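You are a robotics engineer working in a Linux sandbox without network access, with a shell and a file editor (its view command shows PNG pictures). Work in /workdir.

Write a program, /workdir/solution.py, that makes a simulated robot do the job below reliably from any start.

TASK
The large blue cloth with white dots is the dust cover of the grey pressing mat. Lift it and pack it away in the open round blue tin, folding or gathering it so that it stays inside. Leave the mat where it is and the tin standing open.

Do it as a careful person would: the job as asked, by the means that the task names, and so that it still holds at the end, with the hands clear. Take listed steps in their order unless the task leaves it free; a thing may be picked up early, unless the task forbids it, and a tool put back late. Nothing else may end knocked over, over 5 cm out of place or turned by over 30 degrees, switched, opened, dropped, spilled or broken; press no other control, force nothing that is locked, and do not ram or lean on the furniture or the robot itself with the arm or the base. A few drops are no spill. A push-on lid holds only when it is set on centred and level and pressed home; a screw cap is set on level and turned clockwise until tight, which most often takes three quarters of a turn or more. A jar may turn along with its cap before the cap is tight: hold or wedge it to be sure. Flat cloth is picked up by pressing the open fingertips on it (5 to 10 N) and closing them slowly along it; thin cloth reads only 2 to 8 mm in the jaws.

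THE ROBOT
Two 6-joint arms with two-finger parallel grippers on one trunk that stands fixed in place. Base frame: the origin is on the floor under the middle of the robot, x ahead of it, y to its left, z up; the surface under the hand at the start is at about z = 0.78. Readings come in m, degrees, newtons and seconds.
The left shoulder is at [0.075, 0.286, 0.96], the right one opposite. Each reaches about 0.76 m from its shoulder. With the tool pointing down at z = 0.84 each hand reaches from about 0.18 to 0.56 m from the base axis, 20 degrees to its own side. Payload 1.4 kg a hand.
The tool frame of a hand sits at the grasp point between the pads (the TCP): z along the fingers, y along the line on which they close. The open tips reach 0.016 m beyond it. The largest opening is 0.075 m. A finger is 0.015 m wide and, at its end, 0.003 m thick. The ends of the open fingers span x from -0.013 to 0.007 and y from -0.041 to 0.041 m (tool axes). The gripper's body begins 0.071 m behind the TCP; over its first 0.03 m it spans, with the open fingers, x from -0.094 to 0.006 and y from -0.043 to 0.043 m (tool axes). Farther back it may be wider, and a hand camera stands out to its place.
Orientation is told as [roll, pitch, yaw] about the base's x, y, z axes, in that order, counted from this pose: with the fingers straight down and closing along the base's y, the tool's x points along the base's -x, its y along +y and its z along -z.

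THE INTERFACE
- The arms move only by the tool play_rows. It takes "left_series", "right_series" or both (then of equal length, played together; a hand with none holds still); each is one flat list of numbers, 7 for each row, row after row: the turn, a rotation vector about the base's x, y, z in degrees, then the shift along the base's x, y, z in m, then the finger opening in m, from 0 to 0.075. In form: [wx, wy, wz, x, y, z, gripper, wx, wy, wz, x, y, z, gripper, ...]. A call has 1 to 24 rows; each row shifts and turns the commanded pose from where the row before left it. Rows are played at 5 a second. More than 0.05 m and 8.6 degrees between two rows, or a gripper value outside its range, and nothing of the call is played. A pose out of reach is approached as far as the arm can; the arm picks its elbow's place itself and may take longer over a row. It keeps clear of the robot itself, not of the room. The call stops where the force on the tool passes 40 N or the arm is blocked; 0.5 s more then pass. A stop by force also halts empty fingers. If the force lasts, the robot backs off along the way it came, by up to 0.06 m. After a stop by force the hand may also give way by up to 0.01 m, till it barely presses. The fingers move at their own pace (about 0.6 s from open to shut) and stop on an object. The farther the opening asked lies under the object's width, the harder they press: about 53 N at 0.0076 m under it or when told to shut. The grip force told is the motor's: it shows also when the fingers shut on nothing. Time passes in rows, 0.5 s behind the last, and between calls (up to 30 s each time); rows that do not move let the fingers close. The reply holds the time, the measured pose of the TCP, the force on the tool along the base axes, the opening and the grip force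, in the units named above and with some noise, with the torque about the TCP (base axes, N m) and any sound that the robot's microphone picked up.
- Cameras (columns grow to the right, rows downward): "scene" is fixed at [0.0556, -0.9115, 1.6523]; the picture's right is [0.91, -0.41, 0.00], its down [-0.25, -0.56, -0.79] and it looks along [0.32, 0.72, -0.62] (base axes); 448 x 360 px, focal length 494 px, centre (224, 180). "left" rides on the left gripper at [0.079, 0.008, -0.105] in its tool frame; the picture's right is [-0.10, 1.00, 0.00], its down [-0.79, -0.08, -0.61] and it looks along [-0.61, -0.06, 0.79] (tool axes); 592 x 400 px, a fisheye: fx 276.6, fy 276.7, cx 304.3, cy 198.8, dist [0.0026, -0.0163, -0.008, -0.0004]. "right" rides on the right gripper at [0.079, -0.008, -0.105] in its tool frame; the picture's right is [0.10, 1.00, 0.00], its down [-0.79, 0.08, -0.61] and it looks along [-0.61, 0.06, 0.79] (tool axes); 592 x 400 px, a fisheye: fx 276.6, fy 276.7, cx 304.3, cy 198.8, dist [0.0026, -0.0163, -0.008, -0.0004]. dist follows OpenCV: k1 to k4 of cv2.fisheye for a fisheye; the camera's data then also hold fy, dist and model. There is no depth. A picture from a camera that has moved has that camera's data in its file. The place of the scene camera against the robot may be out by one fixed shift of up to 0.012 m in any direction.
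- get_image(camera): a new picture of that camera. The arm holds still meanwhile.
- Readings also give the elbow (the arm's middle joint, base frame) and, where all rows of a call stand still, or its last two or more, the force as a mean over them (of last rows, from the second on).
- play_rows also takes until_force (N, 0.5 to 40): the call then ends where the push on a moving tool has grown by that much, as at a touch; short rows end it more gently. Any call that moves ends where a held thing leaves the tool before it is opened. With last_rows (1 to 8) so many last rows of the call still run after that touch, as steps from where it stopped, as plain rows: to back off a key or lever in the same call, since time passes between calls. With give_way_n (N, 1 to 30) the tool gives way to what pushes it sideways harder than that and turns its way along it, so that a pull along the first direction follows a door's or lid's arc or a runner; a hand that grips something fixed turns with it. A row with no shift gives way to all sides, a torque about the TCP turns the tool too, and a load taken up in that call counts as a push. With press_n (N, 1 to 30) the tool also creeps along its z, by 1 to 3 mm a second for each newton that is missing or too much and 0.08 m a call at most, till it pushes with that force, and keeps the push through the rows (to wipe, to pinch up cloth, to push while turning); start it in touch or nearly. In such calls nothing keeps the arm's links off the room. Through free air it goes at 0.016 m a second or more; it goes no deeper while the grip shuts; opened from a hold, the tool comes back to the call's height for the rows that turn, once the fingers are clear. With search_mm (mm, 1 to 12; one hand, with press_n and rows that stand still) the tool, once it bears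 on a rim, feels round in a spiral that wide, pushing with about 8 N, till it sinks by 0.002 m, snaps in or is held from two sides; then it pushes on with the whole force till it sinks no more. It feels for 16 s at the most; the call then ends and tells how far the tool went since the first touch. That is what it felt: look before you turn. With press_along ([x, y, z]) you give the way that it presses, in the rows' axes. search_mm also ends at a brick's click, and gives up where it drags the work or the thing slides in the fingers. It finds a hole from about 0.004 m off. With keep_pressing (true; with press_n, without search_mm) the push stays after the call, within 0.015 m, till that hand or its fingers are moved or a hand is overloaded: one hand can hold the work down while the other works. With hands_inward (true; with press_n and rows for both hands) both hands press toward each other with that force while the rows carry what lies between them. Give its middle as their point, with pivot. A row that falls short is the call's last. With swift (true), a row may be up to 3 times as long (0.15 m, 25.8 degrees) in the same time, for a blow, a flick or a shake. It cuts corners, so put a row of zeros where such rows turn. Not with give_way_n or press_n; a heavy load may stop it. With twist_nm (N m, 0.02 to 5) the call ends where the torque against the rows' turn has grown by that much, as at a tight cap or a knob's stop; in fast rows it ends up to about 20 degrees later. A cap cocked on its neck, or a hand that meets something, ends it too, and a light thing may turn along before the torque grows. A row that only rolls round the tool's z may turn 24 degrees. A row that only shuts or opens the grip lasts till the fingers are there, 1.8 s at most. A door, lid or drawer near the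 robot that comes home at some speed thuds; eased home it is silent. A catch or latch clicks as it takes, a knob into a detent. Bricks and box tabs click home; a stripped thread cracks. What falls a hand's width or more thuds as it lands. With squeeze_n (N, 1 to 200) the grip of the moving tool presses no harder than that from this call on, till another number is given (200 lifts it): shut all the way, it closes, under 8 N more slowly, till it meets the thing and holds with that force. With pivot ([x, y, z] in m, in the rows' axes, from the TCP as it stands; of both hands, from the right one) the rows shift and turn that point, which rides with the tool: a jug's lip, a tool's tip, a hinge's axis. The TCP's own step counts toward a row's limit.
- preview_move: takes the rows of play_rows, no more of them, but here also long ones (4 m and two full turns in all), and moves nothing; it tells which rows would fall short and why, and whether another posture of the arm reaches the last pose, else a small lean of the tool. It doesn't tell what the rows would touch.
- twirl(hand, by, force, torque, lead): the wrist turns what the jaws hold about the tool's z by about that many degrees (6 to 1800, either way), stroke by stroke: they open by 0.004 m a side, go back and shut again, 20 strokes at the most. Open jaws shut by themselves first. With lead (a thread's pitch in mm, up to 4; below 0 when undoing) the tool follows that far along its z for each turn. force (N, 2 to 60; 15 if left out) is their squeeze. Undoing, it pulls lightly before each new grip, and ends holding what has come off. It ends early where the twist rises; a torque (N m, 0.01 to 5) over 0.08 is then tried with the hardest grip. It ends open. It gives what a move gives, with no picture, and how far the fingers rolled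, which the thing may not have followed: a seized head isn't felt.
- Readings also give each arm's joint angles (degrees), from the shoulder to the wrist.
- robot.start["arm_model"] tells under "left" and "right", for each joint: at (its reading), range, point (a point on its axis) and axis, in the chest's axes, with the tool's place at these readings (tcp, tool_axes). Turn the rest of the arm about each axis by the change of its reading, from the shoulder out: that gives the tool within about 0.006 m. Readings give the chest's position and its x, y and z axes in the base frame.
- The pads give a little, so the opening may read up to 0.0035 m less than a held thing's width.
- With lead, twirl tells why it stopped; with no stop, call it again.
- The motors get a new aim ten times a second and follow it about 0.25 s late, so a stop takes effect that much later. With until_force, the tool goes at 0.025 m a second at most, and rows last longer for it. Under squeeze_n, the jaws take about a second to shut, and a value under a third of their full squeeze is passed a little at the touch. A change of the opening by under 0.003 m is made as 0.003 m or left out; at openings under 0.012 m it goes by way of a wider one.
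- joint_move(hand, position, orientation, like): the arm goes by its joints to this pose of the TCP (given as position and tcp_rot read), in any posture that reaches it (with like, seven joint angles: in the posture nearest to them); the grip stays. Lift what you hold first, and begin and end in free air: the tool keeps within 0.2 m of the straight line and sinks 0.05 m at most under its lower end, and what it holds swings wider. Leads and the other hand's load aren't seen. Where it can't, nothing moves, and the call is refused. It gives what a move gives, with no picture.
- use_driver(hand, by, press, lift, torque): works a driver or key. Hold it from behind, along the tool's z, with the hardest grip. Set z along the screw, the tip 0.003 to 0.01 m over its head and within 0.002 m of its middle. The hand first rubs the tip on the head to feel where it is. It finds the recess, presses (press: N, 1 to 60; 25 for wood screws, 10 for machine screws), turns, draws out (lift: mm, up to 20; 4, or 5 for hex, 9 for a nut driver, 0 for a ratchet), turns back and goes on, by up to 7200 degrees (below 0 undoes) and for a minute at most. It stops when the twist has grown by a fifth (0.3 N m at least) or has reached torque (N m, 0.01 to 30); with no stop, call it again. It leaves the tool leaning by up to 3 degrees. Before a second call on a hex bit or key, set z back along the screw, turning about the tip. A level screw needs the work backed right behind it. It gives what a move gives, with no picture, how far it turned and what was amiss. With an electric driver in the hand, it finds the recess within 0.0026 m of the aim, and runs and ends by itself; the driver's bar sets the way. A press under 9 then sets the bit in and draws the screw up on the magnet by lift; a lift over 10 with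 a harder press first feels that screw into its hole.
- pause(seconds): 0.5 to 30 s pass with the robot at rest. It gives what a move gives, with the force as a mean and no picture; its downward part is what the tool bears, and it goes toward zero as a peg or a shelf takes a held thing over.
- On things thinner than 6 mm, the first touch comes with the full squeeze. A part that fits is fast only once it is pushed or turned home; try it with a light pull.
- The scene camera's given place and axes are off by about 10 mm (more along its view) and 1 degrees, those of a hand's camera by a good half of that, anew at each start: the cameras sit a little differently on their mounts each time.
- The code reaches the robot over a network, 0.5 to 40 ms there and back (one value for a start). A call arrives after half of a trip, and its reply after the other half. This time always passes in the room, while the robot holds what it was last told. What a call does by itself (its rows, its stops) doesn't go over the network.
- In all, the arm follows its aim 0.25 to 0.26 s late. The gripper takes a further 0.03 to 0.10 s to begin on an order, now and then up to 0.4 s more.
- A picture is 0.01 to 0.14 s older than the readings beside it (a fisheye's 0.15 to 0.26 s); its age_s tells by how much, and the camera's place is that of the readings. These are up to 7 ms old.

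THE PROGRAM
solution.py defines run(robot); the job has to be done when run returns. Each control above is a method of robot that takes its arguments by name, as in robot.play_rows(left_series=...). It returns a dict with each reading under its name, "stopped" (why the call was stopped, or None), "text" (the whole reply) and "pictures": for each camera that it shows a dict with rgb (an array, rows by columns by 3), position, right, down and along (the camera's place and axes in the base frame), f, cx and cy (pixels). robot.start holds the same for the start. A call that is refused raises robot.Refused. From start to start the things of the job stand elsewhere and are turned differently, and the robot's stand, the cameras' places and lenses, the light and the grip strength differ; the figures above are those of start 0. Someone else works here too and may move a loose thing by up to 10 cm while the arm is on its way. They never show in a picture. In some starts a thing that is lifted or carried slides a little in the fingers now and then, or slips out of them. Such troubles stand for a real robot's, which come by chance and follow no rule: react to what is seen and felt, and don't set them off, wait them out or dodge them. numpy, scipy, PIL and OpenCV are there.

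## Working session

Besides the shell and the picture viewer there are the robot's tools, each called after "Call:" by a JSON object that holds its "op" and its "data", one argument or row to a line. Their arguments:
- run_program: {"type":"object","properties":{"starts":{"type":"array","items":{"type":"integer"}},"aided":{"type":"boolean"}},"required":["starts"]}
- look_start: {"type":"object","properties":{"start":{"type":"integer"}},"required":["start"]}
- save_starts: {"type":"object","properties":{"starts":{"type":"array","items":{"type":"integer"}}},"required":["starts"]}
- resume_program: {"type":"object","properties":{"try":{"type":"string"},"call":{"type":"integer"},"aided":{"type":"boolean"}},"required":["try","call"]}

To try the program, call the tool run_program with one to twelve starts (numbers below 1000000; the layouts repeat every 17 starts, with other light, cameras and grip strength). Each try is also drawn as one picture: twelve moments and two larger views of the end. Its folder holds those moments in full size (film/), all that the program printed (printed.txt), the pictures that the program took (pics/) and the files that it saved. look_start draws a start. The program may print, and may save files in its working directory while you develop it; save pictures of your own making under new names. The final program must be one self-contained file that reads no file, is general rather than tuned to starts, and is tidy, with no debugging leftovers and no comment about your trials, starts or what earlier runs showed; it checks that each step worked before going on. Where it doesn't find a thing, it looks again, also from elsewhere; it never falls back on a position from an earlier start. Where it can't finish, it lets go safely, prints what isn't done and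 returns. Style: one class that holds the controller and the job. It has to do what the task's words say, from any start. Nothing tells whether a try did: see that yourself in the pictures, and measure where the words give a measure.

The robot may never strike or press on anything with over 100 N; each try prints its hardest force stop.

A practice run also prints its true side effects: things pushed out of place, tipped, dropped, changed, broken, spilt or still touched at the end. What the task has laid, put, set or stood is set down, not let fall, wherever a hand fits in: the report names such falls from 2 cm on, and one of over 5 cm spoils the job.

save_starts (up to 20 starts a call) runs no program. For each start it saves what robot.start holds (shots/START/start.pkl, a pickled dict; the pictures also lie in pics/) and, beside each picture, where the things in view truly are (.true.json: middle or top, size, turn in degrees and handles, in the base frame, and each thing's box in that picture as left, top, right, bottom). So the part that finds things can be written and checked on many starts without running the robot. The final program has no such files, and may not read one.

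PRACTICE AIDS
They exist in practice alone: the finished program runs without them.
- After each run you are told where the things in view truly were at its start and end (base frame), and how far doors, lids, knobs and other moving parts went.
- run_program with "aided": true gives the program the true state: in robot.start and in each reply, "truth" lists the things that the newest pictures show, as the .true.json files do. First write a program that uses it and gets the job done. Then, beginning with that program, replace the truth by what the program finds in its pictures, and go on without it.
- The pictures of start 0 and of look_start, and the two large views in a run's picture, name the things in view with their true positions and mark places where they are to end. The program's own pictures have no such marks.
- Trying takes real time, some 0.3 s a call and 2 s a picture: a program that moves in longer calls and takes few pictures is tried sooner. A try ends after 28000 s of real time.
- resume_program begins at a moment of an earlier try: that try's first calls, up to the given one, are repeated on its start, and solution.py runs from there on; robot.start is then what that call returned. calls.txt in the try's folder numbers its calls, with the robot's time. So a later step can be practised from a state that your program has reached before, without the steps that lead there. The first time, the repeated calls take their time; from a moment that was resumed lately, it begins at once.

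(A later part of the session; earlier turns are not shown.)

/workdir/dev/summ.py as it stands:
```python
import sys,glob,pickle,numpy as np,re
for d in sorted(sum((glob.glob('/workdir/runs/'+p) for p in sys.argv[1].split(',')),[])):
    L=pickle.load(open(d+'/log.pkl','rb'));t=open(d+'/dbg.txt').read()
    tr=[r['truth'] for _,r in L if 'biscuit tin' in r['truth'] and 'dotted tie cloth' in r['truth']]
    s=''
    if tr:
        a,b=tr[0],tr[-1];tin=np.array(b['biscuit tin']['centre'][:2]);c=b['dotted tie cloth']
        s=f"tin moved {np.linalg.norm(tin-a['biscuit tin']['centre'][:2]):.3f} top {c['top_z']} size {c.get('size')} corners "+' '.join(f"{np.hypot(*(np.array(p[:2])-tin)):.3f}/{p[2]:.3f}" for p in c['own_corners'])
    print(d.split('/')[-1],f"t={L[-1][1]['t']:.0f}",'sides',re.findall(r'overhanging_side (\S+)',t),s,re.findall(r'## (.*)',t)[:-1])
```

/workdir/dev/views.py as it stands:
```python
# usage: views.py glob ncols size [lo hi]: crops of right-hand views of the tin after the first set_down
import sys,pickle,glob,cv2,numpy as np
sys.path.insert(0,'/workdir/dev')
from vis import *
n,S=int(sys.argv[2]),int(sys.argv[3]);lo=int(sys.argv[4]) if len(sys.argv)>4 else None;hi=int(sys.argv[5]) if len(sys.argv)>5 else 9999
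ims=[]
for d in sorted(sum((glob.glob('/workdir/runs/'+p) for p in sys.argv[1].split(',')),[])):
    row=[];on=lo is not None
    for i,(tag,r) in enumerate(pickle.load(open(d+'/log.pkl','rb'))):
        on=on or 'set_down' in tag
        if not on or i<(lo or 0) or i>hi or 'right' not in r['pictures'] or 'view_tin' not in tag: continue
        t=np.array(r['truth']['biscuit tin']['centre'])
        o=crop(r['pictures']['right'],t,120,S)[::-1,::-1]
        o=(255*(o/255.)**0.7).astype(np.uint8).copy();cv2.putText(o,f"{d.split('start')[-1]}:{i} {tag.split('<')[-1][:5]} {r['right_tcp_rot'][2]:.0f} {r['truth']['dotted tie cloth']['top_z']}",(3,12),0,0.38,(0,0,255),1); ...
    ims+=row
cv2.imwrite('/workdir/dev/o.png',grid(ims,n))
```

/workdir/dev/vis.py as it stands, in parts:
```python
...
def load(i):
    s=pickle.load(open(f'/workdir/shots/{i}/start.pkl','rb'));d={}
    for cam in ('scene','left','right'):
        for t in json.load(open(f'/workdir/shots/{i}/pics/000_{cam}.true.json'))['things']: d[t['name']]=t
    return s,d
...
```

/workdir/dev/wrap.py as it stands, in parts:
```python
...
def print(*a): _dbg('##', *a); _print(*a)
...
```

Call:
{"op": "run_program", "data": {
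  "starts": [38,39,40,41,42,43,44,45,46,47],
  "aided": true
}}

```text
start 38: the program ran to its end; ended at 198 s after 102 calls; force stops 0; side effects: none; picture: runs/017_start38/film.png
truly, at the start (base frame, m): dotted tie cloth middle [0.574, 0.027, 0.793], its own corners [[0.425, 0.144, 0.793], [0.429, -0.079, 0.793], [0.709, -0.078, 0.793], [0.705, 0.144, 0.796]], 100% lying open; biscuit tin middle [0.509, -0.251, 0.805], turned -9.0 degrees; paper ball middle [0.325, 0.34, 0.792], turned -38.0 degrees; pressing mat middle [0.59, 0.03, 0.786], turned -90.0 degrees; paper ball middle [0.396, 0.412, 0.789], turned -83.0 degrees
truly, at the end (base frame, m): dotted tie cloth middle [0.488, -0.253, 0.799], its own corners [[0.512, -0.252, 0.785], [0.482, -0.309, 0.785], [0.458, -0.284, 0.785], [0.542, -0.216, 0.784]], 21% lying open; biscuit tin middle [0.509, -0.251, 0.805], turned -9.0 degrees; paper ball middle [0.325, 0.34, 0.792], turned -38.0 degrees; pressing mat middle [0.59, 0.03, 0.786], turned -90.0 degrees; paper ball middle [0.396, 0.412, 0.789], turned -83.0 degrees
truly, parts that move: iron heat dial turns from 0 (shut) to 270 (open) degrees: 0 at the start, 0 to 0 on the way, 0 at the end
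pack: the cloth has slipped out of the fingers
The cloth is packed in the tin.

start 39: the program ran to its end; ended at 236 s after 129 calls; force stops 0; side effects: none; picture: runs/017_start39/film.png
truly, at the start (base frame, m): dotted tie cloth middle [0.524, 0.027, 0.793], its own corners [[0.375, 0.144, 0.793], [0.379, -0.079, 0.793], [0.659, -0.078, 0.793], [0.655, 0.144, 0.796]], 100% lying open; biscuit tin middle [0.428, -0.312, 0.805], turned 103.0 degrees; paper ball middle [0.275, 0.34, 0.792], turned -38.0 degrees; pressing mat middle [0.54, 0.03, 0.786], turned -90.0 degrees; paper ball middle [0.346, 0.412, 0.789], turned -83.0 degrees
truly, at the end (base frame, m): dotted tie cloth middle [0.442, -0.305, 0.801], its own corners [[0.406, -0.285, 0.785], [0.443, -0.375, 0.806], [0.488, -0.33, 0.786], [0.444, -0.304, 0.785]], 18% lying open; biscuit tin middle [0.428, -0.312, 0.805], turned 103.0 degrees; paper ball middle [0.275, 0.34, 0.792], turned -38.0 degrees; pressing mat middle [0.54, 0.03, 0.786], turned -90.0 degrees; paper ball middle [0.346, 0.412, 0.789], turned -83.0 degrees
truly, parts that move: iron heat dial turns from 0 (shut) to 270 (open) degrees: 0 at the start, 0 to 0 on the way, 0 at the end
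pack: the cloth has slipped out of the fingers
The cloth is packed in the tin.

start 40: the program ran to its end; ended at 287 s after 144 calls; force stops 0; side effects: none; picture: runs/017_start40/film.png
truly, at the start (base frame, m): dotted tie cloth middle [0.574, 0.027, 0.793], its own corners [[0.425, 0.144, 0.793], [0.429, -0.079, 0.793], [0.709, -0.078, 0.793], [0.705, 0.144, 0.796]], 100% lying open; biscuit tin middle [0.516, -0.251, 0.805], turned 55.0 degrees; paper ball middle [0.325, 0.34, 0.792], turned -38.0 degrees; pressing mat middle [0.59, 0.03, 0.786], turned -90.0 degrees; paper ball middle [0.396, 0.412, 0.789], turned -83.0 degrees
truly, at the end (base frame, m): dotted tie cloth middle [0.506, -0.258, 0.799], its own corners [[0.531, -0.276, 0.785], [0.521, -0.285, 0.834], [0.493, -0.275, 0.792], [0.555, -0.262, 0.802]], 18% lying open; biscuit tin middle [0.516, -0.251, 0.805], turned 55.0 degrees; paper ball middle [0.325, 0.34, 0.792], turned -38.0 degrees; paper ball middle [0.396, 0.412, 0.789], turned -83.0 degrees; pressing mat middle [0.59, 0.03, 0.786], turned -90.0 degrees
truly, parts that move: iron heat dial turns from 0 (shut) to 270 (open) degrees: 0 at the start, 0 to 0 on the way, 0 at the end
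pack: the cloth has slipped out of the fingers
The cloth is packed in the tin.

start 41: the program ran to its end; ended at 238 s after 123 calls; force stops 0; side effects: none; picture: runs/017_start41/film.png
truly, at the start (base frame, m): dotted tie cloth middle [0.574, 0.027, 0.793], its own corners [[0.425, 0.144, 0.793], [0.429, -0.079, 0.793], [0.709, -0.078, 0.793], [0.705, 0.144, 0.796]], 100% lying open; biscuit tin middle [0.539, -0.36, 0.805], turned 79.0 degrees; paper ball middle [0.325, 0.34, 0.792], turned -38.0 degrees; paper ball middle [0.396, 0.412, 0.789], turned -83.0 degrees
truly, at the end (base frame, m): dotted tie cloth middle [0.54, -0.374, 0.799], its own corners [[0.563, -0.377, 0.784], [0.494, -0.328, 0.785], [0.503, -0.381, 0.786], [0.559, -0.305, 0.789]], 19% lying open; biscuit tin middle [0.539, -0.36, 0.805], turned 79.0 degrees; paper ball middle [0.325, 0.34, 0.792], turned -38.0 degrees; paper ball middle [0.396, 0.412, 0.789], turned -83.0 degrees; pressing mat middle [0.59, 0.03, 0.786], turned -90.0 degrees
truly, parts that move: iron heat dial turns from 0 (shut) to 270 (open) degrees: 0 at the start, 0 to 0 on the way, 0 at the end
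pack: the cloth has slipped out of the fingers
The cloth is packed in the tin.

start 42: the program ran to its end; ended at 222 s after 123 calls; force stops 0; side effects: none; picture: runs/017_start42/film.png
truly, at the start (base frame, m): dotted tie cloth middle [0.574, 0.027, 0.793], its own corners [[0.425, 0.144, 0.793], [0.429, -0.079, 0.793], [0.709, -0.078, 0.793], [0.705, 0.144, 0.796]], 100% lying open; biscuit tin middle [0.441, -0.316, 0.805], turned 0.0 degrees; paper ball middle [0.325, 0.34, 0.792], turned -38.0 degrees; paper ball middle [0.396, 0.412, 0.789], turned -83.0 degrees
truly, at the end (base frame, m): dotted tie cloth middle [0.432, -0.331, 0.797], its own corners [[0.436, -0.327, 0.79], [0.402, -0.323, 0.785], [0.46, -0.322, 0.785], [0.5, -0.299, 0.788]], 19% lying open; biscuit tin middle [0.441, -0.316, 0.805], turned 1.0 degrees; paper ball middle [0.325, 0.34, 0.792], turned -38.0 degrees
truly, parts that move: iron heat dial turns from 0 (shut) to 270 (open) degrees: 0 at the start, 0 to 0 on the way, 0 at the end
pack: the cloth has slipped out of the fingers
The cloth is packed in the tin.

start 43: the program ran to its end; ended at 870 s after 371 calls; force stops 0; side effects: none; picture: runs/017_start43/film.png
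truly, at the start (base frame, m): dotted tie cloth middle [0.575, 0.077, 0.793], its own corners [[0.425, 0.194, 0.793], [0.429, -0.029, 0.793], [0.709, -0.028, 0.793], [0.706, 0.194, 0.796]], 100% lying open; biscuit tin middle [0.499, -0.192, 0.805], turned -105.0 degrees; pressing mat middle [0.59, 0.08, 0.786], turned -90.0 degrees; paper ball middle [0.325, 0.39, 0.792], turned -38.0 degrees
truly, at the end (base frame, m): dotted tie cloth middle [0.497, -0.204, 0.799], its own corners [[0.538, -0.146, 0.805], [0.497, -0.16, 0.82], [0.501, -0.252, 0.794], [0.564, -0.186, 0.8]], 19% lying open; biscuit tin middle [0.5, -0.189, 0.805], turned -105.0 degrees; paper ball middle [0.325, 0.39, 0.792], turned -38.0 degrees; pressing mat middle [0.59, 0.08, 0.786], turned -90.0 degrees
truly, parts that move: iron heat dial turns from 0 (shut) to 270 (open) degrees: 0 at the start, 0 to 0 on the way, 0 at the end
pack: the cloth has slipped out of the fingers
pack: some of the cloth stays on the rim
The cloth is packed in the tin.

start 44: the program ran to its end; ended at 189 s after 106 calls; force stops 0; side effects: none; picture: runs/017_start44/film.png
truly, at the start (base frame, m): dotted tie cloth middle [0.525, 0.077, 0.793], its own corners [[0.375, 0.194, 0.793], [0.379, -0.029, 0.793], [0.659, -0.028, 0.793], [0.656, 0.194, 0.796]], 100% lying open; biscuit tin middle [0.429, -0.336, 0.805], turned -163.0 degrees; paper ball middle [0.275, 0.39, 0.792], turned -38.0 degrees; paper ball middle [0.346, 0.462, 0.789], turned -83.0 degrees; pressing mat middle [0.54, 0.08, 0.786], turned -90.0 degrees; iron heat dial middle [0.695, 0.37, 0.865], turned to 0.0 degrees (shut 0.0, open 270.0); iron middle [0.68, 0.37, 0.862], turned 0.0 degrees;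 silicone iron rest middle [0.68, 0.37, 0.783], turned -90.0 degrees
truly, at the end (base frame, m): dotted tie cloth middle [0.413, -0.329, 0.803], its own corners [[0.449, -0.288, 0.796], [0.404, -0.356, 0.798], [0.429, -0.307, 0.785], [0.471, -0.289, 0.803]], 16% lying open; biscuit tin middle [0.429, -0.336, 0.805], turned -163.0 degrees; paper ball middle [0.275, 0.39, 0.792], turned -38.0 degrees; pressing mat middle [0.54, 0.08, 0.786], turned -90.0 degrees; steel washer middle [0.669, -0.39, 0.782], turned 120.0 degrees
truly, parts that move: iron heat dial turns from 0 (shut) to 270 (open) degrees: 0 at the start, 0 to 0 on the way, 0 at the end
pack: the cloth has slipped out of the fingers
The cloth is packed in the tin.

start 45: the program ran to its end; ended at 184 s after 104 calls; force stops 0; side effects: none; picture: runs/017_start45/film.png
truly, at the start (base frame, m): dotted tie cloth middle [0.574, -0.023, 0.793], its own corners [[0.425, 0.094, 0.793], [0.429, -0.129, 0.793], [0.709, -0.128, 0.793], [0.705, 0.094, 0.796]], 100% lying open; biscuit tin middle [0.529, -0.27, 0.805], turned 108.0 degrees; paper ball middle [0.325, 0.29, 0.792], turned -38.0 degrees; paper ball middle [0.395, 0.362, 0.789], turned -83.0 degrees; pressing mat middle [0.59, -0.02, 0.786], turned -90.0 degrees
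truly, at the end (base frame, m): dotted tie cloth middle [0.539, -0.282, 0.798], its own corners [[0.507, -0.261, 0.789], [0.473, -0.301, 0.824], [0.571, -0.255, 0.785], [0.545, -0.244, 0.816]], 19% lying open; biscuit tin middle [0.529, -0.27, 0.805], turned 108.0 degrees; paper ball middle [0.325, 0.29, 0.792], turned -38.0 degrees; paper ball middle [0.395, 0.362, 0.789], turned -83.0 degrees
truly, parts that move: iron heat dial turns from 0 (shut) to 270 (open) degrees: 0 at the start, 0 to 0 on the way, 0 at the end
pack: the cloth has slipped out of the fingers
The cloth is packed in the tin.

start 46: the program ran to its end; ended at 262 s after 144 calls; force stops 0; side effects: none; picture: runs/017_start46/film.png
truly, at the start (base frame, m): dotted tie cloth middle [0.575, 0.077, 0.793], its own corners [[0.425, 0.194, 0.793], [0.429, -0.029, 0.793], [0.709, -0.028, 0.793], [0.706, 0.194, 0.796]], 100% lying open; biscuit tin middle [0.51, -0.213, 0.805], turned 158.0 degrees; pressing mat middle [0.59, 0.08, 0.786], turned -90.0 degrees; paper ball middle [0.325, 0.39, 0.792], turned -38.0 degrees
truly, at the end (base frame, m): dotted tie cloth middle [0.516, -0.212, 0.797], its own corners [[0.454, -0.211, 0.786], [0.498, -0.276, 0.802], [0.522, -0.245, 0.785], [0.527, -0.185, 0.784]], 19% lying open; biscuit tin middle [0.51, -0.213, 0.805], turned 158.0 degrees; paper ball middle [0.325, 0.39, 0.792], turned -38.0 degrees
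truly, parts that move: iron heat dial turns from 0 (shut) to 270 (open) degrees: 0 at the start, 0 to 0 on the way, 0 at the end
pack: the cloth has slipped out of the fingers
The cloth is packed in the tin.

start 47: the program ran to its end; ended at 200 s after 108 calls; force stops 0; side effects: none; picture: runs/017_start47/film.png
truly, at the start (base frame, m): dotted tie cloth middle [0.574, -0.023, 0.793], its own corners [[0.425, 0.094, 0.793], [0.429, -0.129, 0.793], [0.709, -0.128, 0.793], [0.705, 0.094, 0.796]], 100% lying open; biscuit tin middle [0.426, -0.399, 0.805], turned 15.0 degrees; paper ball middle [0.325, 0.29, 0.792], turned -38.0 degrees; paper ball middle [0.395, 0.362, 0.789], turned -83.0 degrees; pressing mat middle [0.59, -0.02, 0.786], turned -90.0 degrees
truly, at the end (base frame, m): dotted tie cloth middle [0.416, -0.381, 0.799], its own corners [[0.438, -0.388, 0.788], [0.384, -0.352, 0.802], [0.364, -0.388, 0.804], [0.432, -0.438, 0.784]], 18% lying open; biscuit tin middle [0.426, -0.399, 0.805], turned 15.0 degrees; paper ball middle [0.325, 0.29, 0.792], turned -38.0 degrees; paper ball middle [0.395, 0.362, 0.789], turned -83.0 degrees
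truly, parts that move: iron heat dial turns from 0 (shut) to 270 (open) degrees: 0 at the start, 0 to 0 on the way, 0 at the end
pack: the cloth has slipped out of the fingers
The cloth is packed in the tin.
```

```bash
cd /workdir && python3 dev/summ.py '017_*' | cut -c1-330; python3 dev/views.py '017_start43' 9 160 30
```

```text
017_start38 t=198 sides ['False', '75', '25', 'False'] tin moved 0.000 top 0.831 size None corners 0.003/0.785 0.064/0.785 0.061/0.785 0.048/0.784 ['slip at 0.09', 'pack: the cloth has slipped out of the fingers']
017_start39 t=236 sides ['False', 'False', '-150', '-145', 'False'] tin moved 0.000 top 0.838 size None corners 0.035/0.785 0.065/0.806 0.063/0.786 0.018/0.785 ['slip at 0.34', 'pack: the cloth has slipped out of the fingers']
017_start40 t=287 sides ['False', '80', '-160', '-110', '50', 'False'] tin moved 0.000 top 0.837 size None corners 0.029/0.785 0.034/0.834 0.033/0.792 0.041/0.802 ['slip at 0.09', 'pack: the cloth has slipped out of the fingers']
017_start41 t=238 sides ['False', 'False', '15', '130', 'False'] tin moved 0.000 top 0.831 size None corners 0.029/0.784 0.055/0.785 0.042/0.786 0.059/0.789 ['slip at 0.17', 'pack: the cloth has slipped out of the fingers']
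017_start42 t=222 sides ['False', 'False', '135', '20', 'False'] tin moved 0.000 top 0.828 size None corners 0.012/0.790 0.040/0.785 0.020/0.785 0.061/0.788 ['slip at 0.34', 'pack: the cloth has slipped out of the fingers']
017_start43 t=870 sides ['False', '90', '95', '105', '105', '105', '105', '110', '125', '125', '130', '115', '165', '145', '70', '55', '155', 'False'] tin moved 0.003 top 0.833 size None corners 0.057/0.805 0.029/0.820 0.063/0.794 0.064/0.800 ['slip at 0.07', 'pack: the cloth has slipped out of the fingers', 'pack: some of the c
017_start44 t=189 sides ['False', '95', '-5', 'False'] tin moved 0.000 top 0.834 size None corners 0.052/0.796 0.032/0.798 0.029/0.785 0.063/0.803 ['slip at 0.17', 'pack: the cloth has slipped out of the fingers']
017_start45 t=184 sides ['False', '105', '175', 'False'] tin moved 0.000 top 0.834 size None corners 0.024/0.789 0.064/0.824 0.045/0.785 0.031/0.816 ['slip at 0.17', 'pack: the cloth has slipped out of the fingers']
017_start46 t=262 sides ['False', '90', '-150', '20', '-150', 'False'] tin moved 0.000 top 0.824 size None corners 0.056/0.786 0.064/0.802 0.034/0.785 0.033/0.784 ['slip at 0.12', 'pack: the cloth has slipped out of the fingers']
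017_start47 t=200 sides ['False', '30', '160', '-95', 'False'] tin moved 0.000 top 0.832 size None corners 0.016/0.788 0.063/0.802 0.063/0.804 0.039/0.784 ['slip at 0.0', 'pack: the cloth has slipped out of the fingers']
```

View /workdir/dev/o.png

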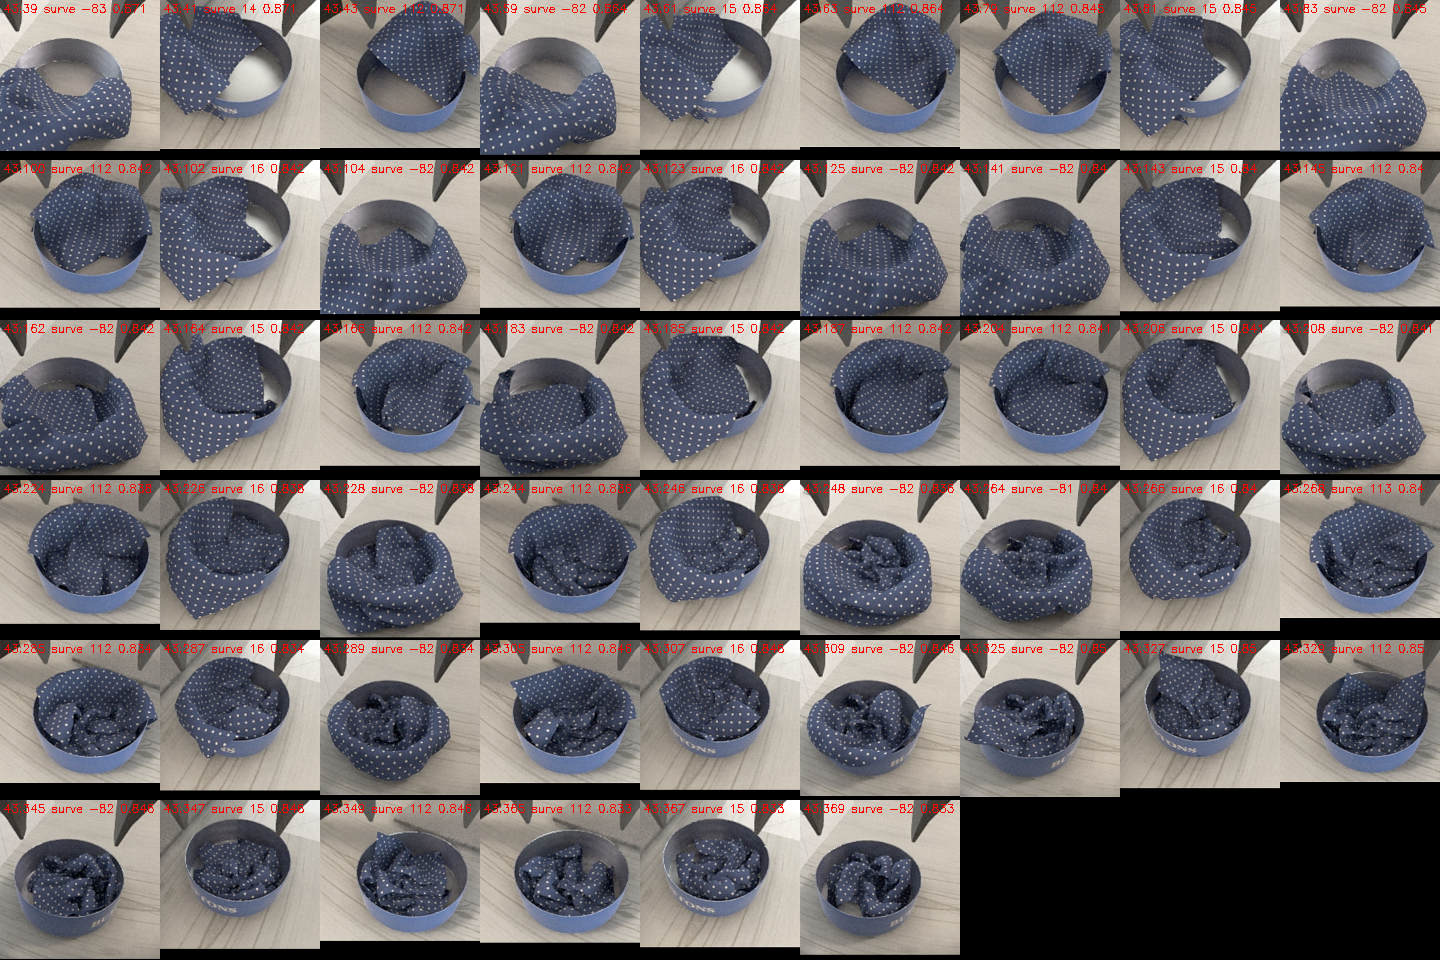

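```bash
cd /workdir && grep -h "set_grip<tuck\|reach_in<tuck" runs/017_start43/dbg.txt | awk 'NR%4==2||NR%4==3' | cut -c1-170 | head -24; for s in 38 40 44 45 46 47 43; do echo $s; grep -A9999 "slipped" runs/017_start$s/dbg.txt | grep "blue_share\|overhanging\|pic right" | head -7 | cut -c1-150| tail -5; done
```

```text
46 reach_in<tuck          r t=85.2 p=[ 0.5002 -0.1711  0.8104] e=[-1. -7. 18.] rot=[-0.3, -16.4, 92.2] F=[-4.6, -3.4, 6.7] op=0.0396 ff=0.1 
47 set_grip<tuck          r t=96.4 p=[ 0.5044 -0.1676  0.8055] e=[ 3. -3. 13.] rot=[-1.2, -16.6, 92.5] F=[-1.0, -1.7, 5.9] op=0.001 ff=0.0 
66 reach_in<tuck          r t=135.4 p=[ 0.4964 -0.1676  0.8117] e=[-3. -6. 20.] rot=[0.1, -16.6, 97.2] F=[-3.2, -2.8, 7.6] op=0.0396 ff=0.1 
67 set_grip<tuck          r t=141.9 p=[ 0.5012 -0.1653  0.8054] e=[ 2. -3. 13.] rot=[-1.2, -16.8, 97.7] F=[-3.5, -1.7, 4.4] op=0.001 ff=0.0 
85 reach_in<tuck          r t=181.7 p=[ 0.4935 -0.1588  0.9018] e=[-2. -2.  2.] rot=[-0.6, -16.8, 108.0] F=[-7.1, -0.7, -0.9] op=0.0399 ff=0.1 
87 reach_in<tuck          r t=186.4 p=[ 0.495  -0.1665  0.8114] e=[ -0. -10.  19.] rot=[-0.5, -16.4, 107.2] F=[0.2, -2.0, 6.4] op=0.0396 ff=0.0 
105 reach_in<tuck          r t=232.0 p=[ 0.4912 -0.1571  0.9064] e=[-5. -0.  6.] rot=[-0.6, -17.6, 81.1] F=[-7.2, -1.7, -1.5] op=0.0399 ff=0.1 
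106 reach_in<tuck          r t=233.5 p=[ 0.4916 -0.1601  0.9024] e=[-4. -3.  2.] rot=[-0.3, -16.9, 107.9] F=[-11.3, -1.6, -2.5] op=0.0399 ff=0.0 
114 set_grip<tuck          r t=251.3 p=[ 0.508  -0.2099  0.8103] e=[-1. -3.  5.] rot=[-0.9, -16.9, 101.8] F=[-0.6, -0.3, 1.8] op=0.03 ff=0.1 
126 reach_in<tuck          r t=279.1 p=[ 0.4878 -0.1469  0.907 ] e=[-4. -1.  7.] rot=[1.1, -17.1, -70.4] F=[3.2, 1.5, 1.7] op=0.0399 ff=0.1 
134 set_grip<tuck          r t=298.9 p=[ 0.5008 -0.1977  0.8082] e=[-4. -1.  3.] rot=[0.2, -17.1, -76.4] F=[-2.3, -1.1, 0.6] op=0.03 ff=0.0 
146 reach_in<tuck          r t=335.4 p=[ 0.4938 -0.1582  0.9064] e=[  1. -12.   6.] rot=[0.3, -17.4, -44.2] F=[-6.4, -3.8, -1.6] op=0.0399 ff=0.1 
150 set_grip<tuck          r t=343.1 p=[ 0.4935 -0.1481  0.8046] e=[ 1. -2. 13.] rot=[1.4, -17.5, -70.8] F=[-0.2, -1.2, 4.2] op=0.0 ff=39.5 
155 set_grip<tuck          r t=349.6 p=[ 0.504  -0.1947  0.8113] e=[-2.  1.  6.] rot=[0.7, -17.1, -76.7] F=[0.7, 0.8, 1.6] op=0.03 ff=0.1 
170 reach_in<tuck          r t=393.2 p=[ 0.4887 -0.151   0.8069] e=[-1. -5. 15.] rot=[0.2, -17.8, -65.6] F=[0.5, -1.5, 4.9] op=0.0399 ff=0.2 
171 set_grip<tuck          r t=394.8 p=[ 0.4922 -0.1478  0.805 ] e=[ 3. -2. 13.] rot=[1.3, -17.6, -65.8] F=[-1.8, -1.3, 4.1] op=0.0 ff=39.4 
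189 reach_in<tuck          r t=441.1 p=[ 0.4748 -0.15    0.902 ] e=[-5.  0.  2.] rot=[0.5, -17.0, -50.4] F=[1.6, -0.6, -0.5] op=0.0399 ff=0.0 
191 reach_in<tuck          r t=447.5 p=[ 0.4795 -0.1548  0.8076] e=[-0. -5. 16.] rot=[0.6, -18.2, -51.0] F=[-1.2, -2.2, 5.2] op=0.0396 ff=0.0 
209 reach_in<tuck          r t=499.1 p=[ 0.4719 -0.1458  0.8971] e=[-6.  2. -3.] rot=[-0.6, -17.2, -50.2] F=[7.1, 3.9, 0.8] op=0.0399 ff=0.2 
211 reach_in<tuck          r t=505.9 p=[ 0.4779 -0.1547  0.8071] e=[-0. -7. 15.] rot=[0.5, -18.4, -51.4] F=[0.3, -2.1, 6.0] op=0.0396 ff=0.0 
229 reach_in<tuck          r t=561.3 p=[ 0.4696 -0.1487  0.8969] e=[-6.  2. -3.] rot=[-0.5, -17.0, -45.3] F=[-3.0, -0.4, -0.9] op=0.0396 ff=0.0 
231 reach_in<tuck          r t=569.6 p=[ 0.4779 -0.1556  0.8079] e=[ 3. -5. 16.] rot=[0.8, -18.5, -46.6] F=[2.1, -2.3, 5.4] op=0.0393 ff=0.1 
249 reach_in<tuck          r t=612.5 p=[ 0.4744 -0.1399  0.8934] e=[-7.  3. -7.] rot=[-1.2, -17.2, -59.8] F=[8.7, 4.6, 1.5] op=0.0399 ff=0.1 
251 reach_in<tuck          r t=619.8 p=[ 0.4816 -0.1492  0.8096] e=[-0. -6. 18.] rot=[0.7, -18.8, -61.2] F=[-1.6, -2.9, 5.4] op=0.0399 ff=0.1 
38
37   pic right cloth [0.532, -0.161, 0.811] top 0.855 (0.157 0.808) (0.063 0.817) (0.077 0.808) (0.137 0.780) tin [0.509, -0.251] -9.0
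39   pic right cloth [0.532, -0.161, 0.811] top 0.855 (0.157 0.808) (0.063 0.817) (0.077 0.808) (0.137 0.780) tin [0.509, -0.251] -9.0
41   pic right cloth [0.532, -0.161, 0.811] top 0.855 (0.157 0.808) (0.063 0.817) (0.077 0.808) (0.137 0.780) tin [0.509, -0.251] -9.0
      blue_share 0.230
      blue_share 0.094
40
37   pic right cloth [0.52, -0.151, 0.824] top 0.882 (0.136 0.781) (0.061 0.793) (0.076 0.781) (0.116 0.785) tin [0.516, -0.251] 55.0
39   pic right cloth [0.52, -0.151, 0.824] top 0.882 (0.136 0.781) (0.061 0.793) (0.076 0.781) (0.116 0.785) tin [0.516, -0.251] 55.0
41   pic right cloth [0.52, -0.151, 0.824] top 0.882 (0.136 0.781) (0.061 0.793) (0.076 0.781) (0.116 0.785) tin [0.516, -0.251] 55.0
      blue_share 0.251
      blue_share 0.097
44
41   pic right cloth [0.464, -0.174, 0.795] top 0.849 (0.270 0.785) (0.088 0.783) (0.137 0.780) (0.256 0.791) tin [0.429, -0.336] -163.0
43   pic right cloth [0.464, -0.174, 0.795] top 0.849 (0.270 0.785) (0.088 0.783) (0.137 0.780) (0.256 0.791) tin [0.429, -0.336] -163.0
45   pic right cloth [0.464, -0.174, 0.795] top 0.849 (0.270 0.785) (0.088 0.783) (0.137 0.780) (0.256 0.791) tin [0.429, -0.336] -163.0
      blue_share 0.000
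      blue_share 0.000
45
39   pic right cloth [0.555, -0.098, 0.819] top 0.883 (0.177 0.792) (0.094 0.784) (0.179 0.796) (0.205 0.799) tin [0.529, -0.27] 108.0
41   pic right cloth [0.555, -0.098, 0.819] top 0.883 (0.177 0.792) (0.094 0.784) (0.179 0.796) (0.205 0.799) tin [0.529, -0.27] 108.0
43   pic right cloth [0.555, -0.098, 0.819] top 0.883 (0.177 0.792) (0.094 0.784) (0.179 0.796) (0.205 0.799) tin [0.529, -0.27] 108.0
      blue_share 0.000
      blue_share 0.000
46
39   pic right cloth [0.508, -0.075, 0.808] top 0.852 (0.172 0.798) (0.069 0.784) (0.109 0.780) (0.185 0.793) tin [0.51, -0.213] 158.0
41   pic right cloth [0.508, -0.075, 0.808] top 0.852 (0.172 0.798) (0.069 0.784) (0.109 0.780) (0.185 0.793) tin [0.51, -0.213] 158.0
43   pic right cloth [0.508, -0.075, 0.808] top 0.852 (0.172 0.798) (0.069 0.784) (0.109 0.780) (0.185 0.793) tin [0.51, -0.213] 158.0
      blue_share 0.000
      blue_share 0.000
47
42   pic right cloth [0.429, -0.399, 0.826] top 0.887 (0.024 0.787) (0.092 0.780) (0.046 0.786) (0.062 0.785) tin [0.426, -0.399] 15.0
44   pic right cloth [0.429, -0.399, 0.826] top 0.887 (0.024 0.787) (0.092 0.780) (0.046 0.786) (0.062 0.785) tin [0.426, -0.399] 15.0
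46   pic right cloth [0.429, -0.399, 0.826] top 0.887 (0.024 0.787) (0.092 0.780) (0.046 0.786) (0.062 0.785) tin [0.426, -0.399] 15.0
      blue_share 1.000
      blue_share 0.975
43
39   pic right cloth [0.495, -0.121, 0.82] top 0.871 (0.085 0.787) (0.078 0.795) (0.059 0.800) (0.146 0.793) tin [0.499, -0.192] -105.0
41   pic right cloth [0.495, -0.121, 0.82] top 0.871 (0.085 0.787) (0.078 0.795) (0.059 0.800) (0.146 0.793) tin [0.499, -0.192] -105.0
43   pic right cloth [0.495, -0.121, 0.82] top 0.871 (0.085 0.787) (0.078 0.795) (0.059 0.800) (0.146 0.793) tin [0.499, -0.192] -105.0
      blue_share 0.429
      blue_share 0.541
```

```bash
cd /workdir && python3 - <<'P'
import pickle
for d,idx in (('017_start43',(47,48,67,150)),('012_start9',(86,))):
    L=pickle.load(open(f'runs/{d}/log.pkl','rb'))
    for i in idx:
        t=L[i][1]['text']; print(d,i,L[i][0],t[:420].replace('\n',' | '));print()
P
sed -n '1,400p' runs/017_start43/dbg.txt | grep -v "fit_tin\|round_the\|blue_share" | sed -n '47,60p' | cut -c1-170
echo; grep -h "set_grip<tuck\|set_grip<pinch" runs/01[3-7]*/dbg.txt | grep -v "op=0.0[23]" | awk '{print $2,$(NF-1),$NF}' | sed 's/ff=//;s/op=//' | awk '$3<35' | sort | uniq -c | head -50; grep -h "set_grip<pinch" runs/01[3-7]*/dbg.txt | wc -l;  grep -h "set_grip<tuck" runs/01[3-7]*/dbg.txt | grep -v "op=0.0[23]"| wc -l
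```

```text
017_start43 47 set_grip<tuck t: 96.4 | left_position: [0.2473, 0.0923, 1.0489] | left_tcp_rot: [-0.3, -49.7, -47.7] | left_contact_force: [1.1, -1.3, 0.3] | left_mean force: [0.32, -0.71, 0.49] | left_ft_torque: [0.02, 0.03, 0.02] | left_opening: 0.0749 | left_finger_force: 0.1 | left_joint angles: [47.8, -32.4, 0.0, 123.5, 39.1, 89.8, 0.0] | left_elbow: [-0.022, 0.39, 1.183] | right_position: [0.5044, -0.1676, 0.8055] | right_tcp_rot: [-1.2, -16.6, 92.5] | right_conta

017_start43 48 tuck t: 97.9 | left_position: [0.2473, 0.0923, 1.0489] | left_tcp_rot: [-0.3, -49.7, -47.7] | left_contact_force: [-0.6, 0.0, 1.1] | left_ft_torque: [-0.01, 0.02, -0.01] | left_opening: 0.0749 | left_finger_force: 0.1 | left_joint angles: [47.8, -32.4, 0.0, 123.6, 39.1, 89.8, 0.0] | left_elbow: [-0.022, 0.39, 1.183] | right_position: [0.4972, -0.1673, 0.83] | right_tcp_rot: [0.9, -16.1, 92.2] | right_contact_force: [0.9, -0.2, -2.0] | right_ft_t

017_start43 67 set_grip<tuck t: 141.9 | left_position: [0.2474, 0.0923, 1.0489] | left_tcp_rot: [-0.2, -49.7, -47.8] | left_contact_force: [0.3, -0.1, 0.9] | left_mean force: [0.19, -0.4, 0.16] | left_ft_torque: [-0.03, 0.03, -0.04] | left_opening: 0.0749 | left_finger_force: 0.0 | left_joint angles: [47.8, -32.4, 0.0, 123.6, 39.1, 89.8, 0.0] | left_elbow: [-0.022, 0.39, 1.183] | right_position: [0.5012, -0.1653, 0.8054] | right_tcp_rot: [-1.2, -16.8, 97.7] | right_con

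017_start43 150 set_grip<tuck t: 343.1 | left_position: [0.2476, 0.0923, 1.0494] | left_tcp_rot: [-0.1, -49.9, -47.9] | left_contact_force: [0.2, -0.1, -0.1] | left_mean force: [-0.07, -0.1, -0.02] | left_ft_torque: [-0.01, -0.02, -0.01] | left_opening: 0.0749 | left_finger_force: 0.1 | left_joint angles: [47.7, -32.5, 0.0, 123.6, 39.0, 89.8, -0.1] | left_elbow: [-0.022, 0.39, 1.183] | right_position: [0.4935, -0.1481, 0.8046] | right_tcp_rot: [1.4, -17.5, -70.8] | righ

012_start9 86 set_grip<tuck t: 173.8 | left_position: [0.2429, 0.0892, 1.0494] | left_tcp_rot: [-0.1, -49.6, -49.0] | left_contact_force: [0.5, -0.2, 0.3] | left_mean force: [0.21, -0.27, 0.25] | left_ft_torque: [0.0, 0.04, 0.01] | left_opening: 0.0749 | left_finger_force: 0.1 | left_joint angles: [48.9, -32.4, 0.0, 123.4, 39.4, 89.8, 0.0] | left_elbow: [-0.0201, 0.3921, 1.183] | right_position: [0.4921, -0.195, 0.8072] | right_tcp_rot: [0.4, -18.4, 15.2] | right_cont

40 view_tin<survey        r t=75.0 p=[ 0.4607 -0.1955  0.9265] e=[-2.  2. -4.] rot=[-0.3, -19.4, 14.3] F=[2.2, 0.7, 0.2] op=0.0749 ff=0.1 
41   pic right cloth [0.495, -0.121, 0.82] top 0.871 (0.085 0.787) (0.078 0.795) (0.059 0.800) (0.146 0.793) tin [0.499, -0.192] -105.0
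42 view_tin<survey        r t=79.3 p=[ 0.5195 -0.2219  0.9331] e=[2. 2. 3.] rot=[-7.3, -18.7, 112.0] F=[0.5, -0.2, 0.9] op=0.0749 ff=0.0 
43   pic right cloth [0.495, -0.121, 0.82] top 0.871 (0.085 0.787) (0.078 0.795) (0.059 0.800) (0.146 0.793) tin [0.499, -0.192] -105.0
      overhanging_side 90
44 reach_in<tuck          r t=81.0 p=[ 0.4977 -0.1647  0.8932] e=[-3. -0. -7.] rot=[1.2, -17.4, 92.4] F=[-6.7, -2.5, -2.4] op=0.0399 ff=0.1 
45   pic left cloth [0.495, -0.121, 0.82] top 0.871 (0.085 0.787) (0.078 0.795) (0.059 0.800) (0.146 0.793) tin [0.499, -0.192] -105.0
46 reach_in<tuck          r t=85.2 p=[ 0.5002 -0.1711  0.8104] e=[-1. -7. 18.] rot=[-0.3, -16.4, 92.2] F=[-4.6, -3.4, 6.7] op=0.0396 ff=0.1 
47 set_grip<tuck          r t=96.4 p=[ 0.5044 -0.1676  0.8055] e=[ 3. -3. 13.] rot=[-1.2, -16.6, 92.5] F=[-1.0, -1.7, 5.9] op=0.001 ff=0.0 
48 tuck                   r t=97.9 p=[ 0.4972 -0.1673  0.83  ] e=[ -4.  -3. -10.] rot=[0.9, -16.1, 92.2] F=[0.9, -0.2, -2.0] op=0.001 ff=0.0 
49 tuck                   r t=99.3 p=[ 0.4975 -0.1885  0.8707] e=[-3.  1. -9.] rot=[0.9, -16.5, 89.8] F=[-0.4, 0.2, -1.8] op=0.001 ff=0.1 
50 tuck                   r t=100.8 p=[ 0.5029 -0.1976  0.8358] e=[2. 2. 6.] rot=[-0.8, -17.2, 89.0] F=[0.3, -0.3, 2.2] op=0.001 ff=0.0 
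51 tuck                   r t=102.0 p=[ 0.5035 -0.2133  0.8115] e=[3. 3. 6.] rot=[-0.9, -17.2, 87.1] F=[1.9, 1.1, 2.7] op=0.001 ff=0.0 
52 set_grip<tuck          r t=102.9 p=[ 0.5027 -0.2139  0.8099] e=[2. 2. 5.] rot=[-0.8, -17.1, 86.8] F=[-0.5, 0.2, 1.7] op=0.03 ff=0.1 

      1 set_grip<pinch 0.0024 7.7
      1 set_grip<pinch 0.0026 9.2
      1 set_grip<pinch 0.0027 6.5
      1 set_grip<pinch 0.0044 6.4
      1 set_grip<pinch 0.0045 6.8
      1 set_grip<pinch 0.0047 7.3
      1 set_grip<pinch 0.005 14.8
      1 set_grip<pinch 0.0053 12.5
      1 set_grip<pinch 0.0053 5.6
      1 set_grip<pinch 0.0055 6.7
      1 set_grip<pinch 0.0059 6.2
      1 set_grip<pinch 0.0059 8.5
      1 set_grip<pinch 0.006 9.9
      1 set_grip<pinch 0.0061 7.8
      1 set_grip<pinch 0.0062 12.4
      1 set_grip<pinch 0.0062 14.6
      1 set_grip<pinch 0.0064 10.1
      1 set_grip<pinch 0.0064 6.0
      1 set_grip<pinch 0.0065 13.3
      1 set_grip<pinch 0.0065 14.5
      1 set_grip<pinch 0.0066 11.6
      1 set_grip<pinch 0.0066 6.7
      1 set_grip<pinch 0.0067 10.1
      1 set_grip<pinch 0.0069 14.8
      1 set_grip<pinch 0.0071 9.1
      1 set_grip<pinch 0.0074 18.9
      1 set_grip<tuck 0.0007 0.1
      3 set_grip<tuck 0.001 0.0
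      2 set_grip<tuck 0.0017 0.1
      1 set_grip<tuck 0.002 6.8
      1 set_grip<tuck 0.0023 12.1
      1 set_grip<tuck 0.0023 5.1
      1 set_grip<tuck 0.0024 8.8
      1 set_grip<tuck 0.0026 17.1
      1 set_grip<tuck 0.0026 7.7
      1 set_grip<tuck 0.0027 13.4
      1 set_grip<tuck 0.0027 19.3
      1 set_grip<tuck 0.0029 6.5
      1 set_grip<tuck 0.0032 10.1
      1 set_grip<tuck 0.0033 26.0
      1 set_grip<tuck 0.0034 8.4
      1 set_grip<tuck 0.0035 22.0
      1 set_grip<tuck 0.0036 12.9
      1 set_grip<tuck 0.0036 14.6
      1 set_grip<tuck 0.0037 14.0
      1 set_grip<tuck 0.0037 16.5
      1 set_grip<tuck 0.0038 18.0
      1 set_grip<tuck 0.004 10.0
      1 set_grip<tuck 0.004 10.2
      1 set_grip<tuck 0.004 20.2
45
79
```

```bash
cd /workdir && python3 - <<'P'
import pickle
for d,idx in (('017_start43',(47,48)),('012_start9',(86,))):
    L=pickle.load(open(f'runs/{d}/log.pkl','rb'))
    for i in idx:
        t=L[i][1]['text']; print(d,i,L[i][0],t[420:].replace('\n',' | '));print()
P
for f in runs/017_start4[0-5]/dbg.txt; do grep -A3 "set_grip<pinch" $f | grep " r t=" | awk '{printf "%s %s %s %s | ", $2,$4,$(NF-1),$NF} END{print ""}'; grep -B1 "set_grip<pinch" $f | grep " r t=" | awk '{printf "%s ", $4} END{print ""}'; done
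```

```text
017_start43 47 set_grip<tuck ct_force: [-1.0, -1.7, 5.9] | right_mean force: [-1.64, -2.11, 4.9] | right_ft_torque: [-0.04, 0.09, -0.02] | right_opening: 0.001 | right_finger_force: 0.0 | right_joint angles: [16.0, 47.7, 0.0, 76.1, 51.0, 74.1, -75.6] | right_elbow: [0.2671, -0.241, 1.138] | right joints allow a turn about the tool's z of: [200.0, -40.0] | chest position: [-0.0001, -0.0, 0.96] | chest axes: [[1.0, 0.0, 0.0001], [0.0, 1.0, 0.0], [-0.0001, 0.0, 1.0]]

017_start43 48 tuck orque: [-0.06, -0.05, 0.04] | right_opening: 0.001 | right_finger_force: 0.0 | right_joint angles: [16.3, 46.3, 0.0, 72.7, 57.8, 74.1, -75.6] | right_elbow: [0.2619, -0.241, 1.1419] | right joints allow a turn about the tool's z of: [200.0, -40.0] | chest position: [-0.0, -0.0, 0.96] | chest axes: [[1.0, 0.0, 0.0], [0.0, 1.0, 0.0], [0.0, 0.0, 1.0]]

012_start9 86 set_grip<tuck act_force: [-2.9, -0.7, 4.5] | right_mean force: [-1.55, -0.36, 5.76] | right_ft_torque: [0.0, 0.12, 0.03] | right_opening: 0.0029 | right_finger_force: 8.4 | right_joint angles: [13.5, 39.1, 0.0, 92.0, 30.6, 89.1, -1.6] | right_elbow: [0.2412, -0.2568, 1.1651] | right joints allow a turn about the tool's z of: [120.0, -120.0] | chest position: [-0.0001, 0.0, 0.96] | chest axes: [[1.0, 0.0, 0.0001], [0.0, 1.0, 0.0], [-0.0001, 0.0, 1.0]]

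set_grip<pinch t=49.1 op=0.0055 ff=6.7 | lift<carry_in t=51.3 op=0.0023 ff=54.9 | lift<carry_in t=53.2 op=0.0023 ff=55.3 | set_grip<pinch t=99.1 op=0.0059 ff=8.5 | lift<carry_in t=101.0 op=0.0055 ff=6.4 | lift<carry_in t=103.0 op=0.0055 ff=7.1 | 
t=41.0 t=49.1 t=91.5 t=99.1 
set_grip<pinch t=53.8 op=0.0019 ff=57.7 | lift<carry_in t=55.8 op=0.0019 ff=58.5 | lift<carry_in t=57.8 op=0.0019 ff=58.6 | set_grip<pinch t=98.0 op=0.0074 ff=18.9 | lift<carry_in t=100.0 op=0.007 ff=17.0 | lift<carry_in t=101.9 op=0.007 ff=17.3 | 
t=41.9 t=53.8 t=90.5 t=98.0 
set_grip<pinch t=50.5 op=0.0062 ff=12.4 | lift<carry_in t=52.5 op=0.0022 ff=53.5 | lift<carry_in t=54.4 op=0.0022 ff=53.4 | set_grip<pinch t=89.8 op=0.0033 ff=54.1 | lift<carry_in t=91.7 op=0.0033 ff=54.1 | lift<carry_in t=93.6 op=0.0033 ff=53.9 | 
t=42.6 t=50.5 t=86.9 t=89.8 
set_grip<pinch t=49.3 op=0.0026 ff=9.2 | lift<carry_in t=51.2 op=0.0023 ff=8.6 | lift<carry_in t=53.2 op=0.0023 ff=9.0 | 
t=41.2 t=49.3 
set_grip<pinch t=52.5 op=0.0021 ff=51.0 | lift<carry_in t=54.4 op=0.0021 ff=50.9 | lift<carry_in t=56.3 op=0.0021 ff=51.3 | set_grip<pinch t=97.9 op=0.0065 ff=13.3 | lift<carry_in t=99.9 op=0.006 ff=9.5 | lift<carry_in t=101.8 op=0.006 ff=9.4 | 
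t=48.5 t=52.5 t=89.4 t=97.9 
set_grip<pinch t=43.3 op=0.0023 ff=52.0 | lift<carry_in t=45.3 op=0.0021 ff=51.9 | lift<carry_in t=47.2 op=0.0021 ff=52.0 | set_grip<pinch t=87.8 op=0.0047 ff=7.3 | lift<carry_in t=89.7 op=0.0046 ff=5.6 | lift<carry_in t=91.6 op=0.0046 ff=5.4 | 
t=40.6 t=43.3 t=79.9 t=87.8 
```

```bash
cd /workdir && python3 - <<'P'
import glob,re,numpy as np
E,F=[],[]
for f in sorted(glob.glob('runs/01[3-7]*/dbg.txt')):
    L=open(f).read().split('\n');n=0
    for i,l in enumerate(L):
        if 'overhanging_side' in l:
            v=[float(x.split()[-1]) for x in L[i-6:i-3] if 'blue_share' in x]
            if n==0:E.append((np.mean(v),max(v),f))
            elif 'False' in l:F.append((np.mean(v),min(v),f))
            n+=1
print(len(E),[(round(a,2),round(b,2)) for a,b,_ in sorted(E)[::-1][:10]]);print(len(F),[(round(a,2),round(b,2)) for a,b,_ in sorted(F)[:12]])
P
grep -h -A1 "pic right" runs/01[3-7]*/dbg.txt | grep -c blue_share; grep -h -B2 "blue_share" runs/01[3-7]*/dbg.txt | grep -A2 "pinch<pick" | grep blue_share | awk '{print $2}' | sort | head -5 | tr '\n' ' '; echo; grep -h hanging_length runs/01[3-7]*/dbg.txt | awk '{print $2}' | sort | tr '\n' ' '
```

```text
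38 [(np.float64(1.0), 1.0), (np.float64(0.0), 0.0), (np.float64(0.0), 0.0), (np.float64(0.0), 0.0), (np.float64(0.0), 0.0), (np.float64(0.0), 0.0), (np.float64(0.0), 0.0), (np.float64(0.0), 0.0), (np.float64(0.0), 0.0), (np.float64(0.0), 0.0)]
41 [(np.float64(0.0), 0.0), (np.float64(0.0), 0.0), (np.float64(0.0), 0.0), (np.float64(0.74), 0.72), (np.float64(0.78), 0.73), (np.float64(0.82), 0.78), (np.float64(0.83), 0.82), (np.float64(0.84), 0.83), (np.float64(0.85), 0.8), (np.float64(0.86), 0.85), (np.float64(0.87), 0.85), (np.float64(0.88), 0.83)]
65
0.889 0.906 0.931 0.957 0.959 
0.060 0.068 0.080 0.084 0.088 0.096 0.104 0.120 0.124 0.124 0.124 0.128 0.128 0.128 0.132 0.132 0.132 0.136 0.136 0.140 0.140 0.140 0.140 0.144 0.144 0.148 0.148 0.148 0.148 0.152 0.152 0.156 0.156 0.156 0.160 0.160 0.164 0.164 0.164 0.164 0.176 0.176 0.180 0.184 0.184 
```

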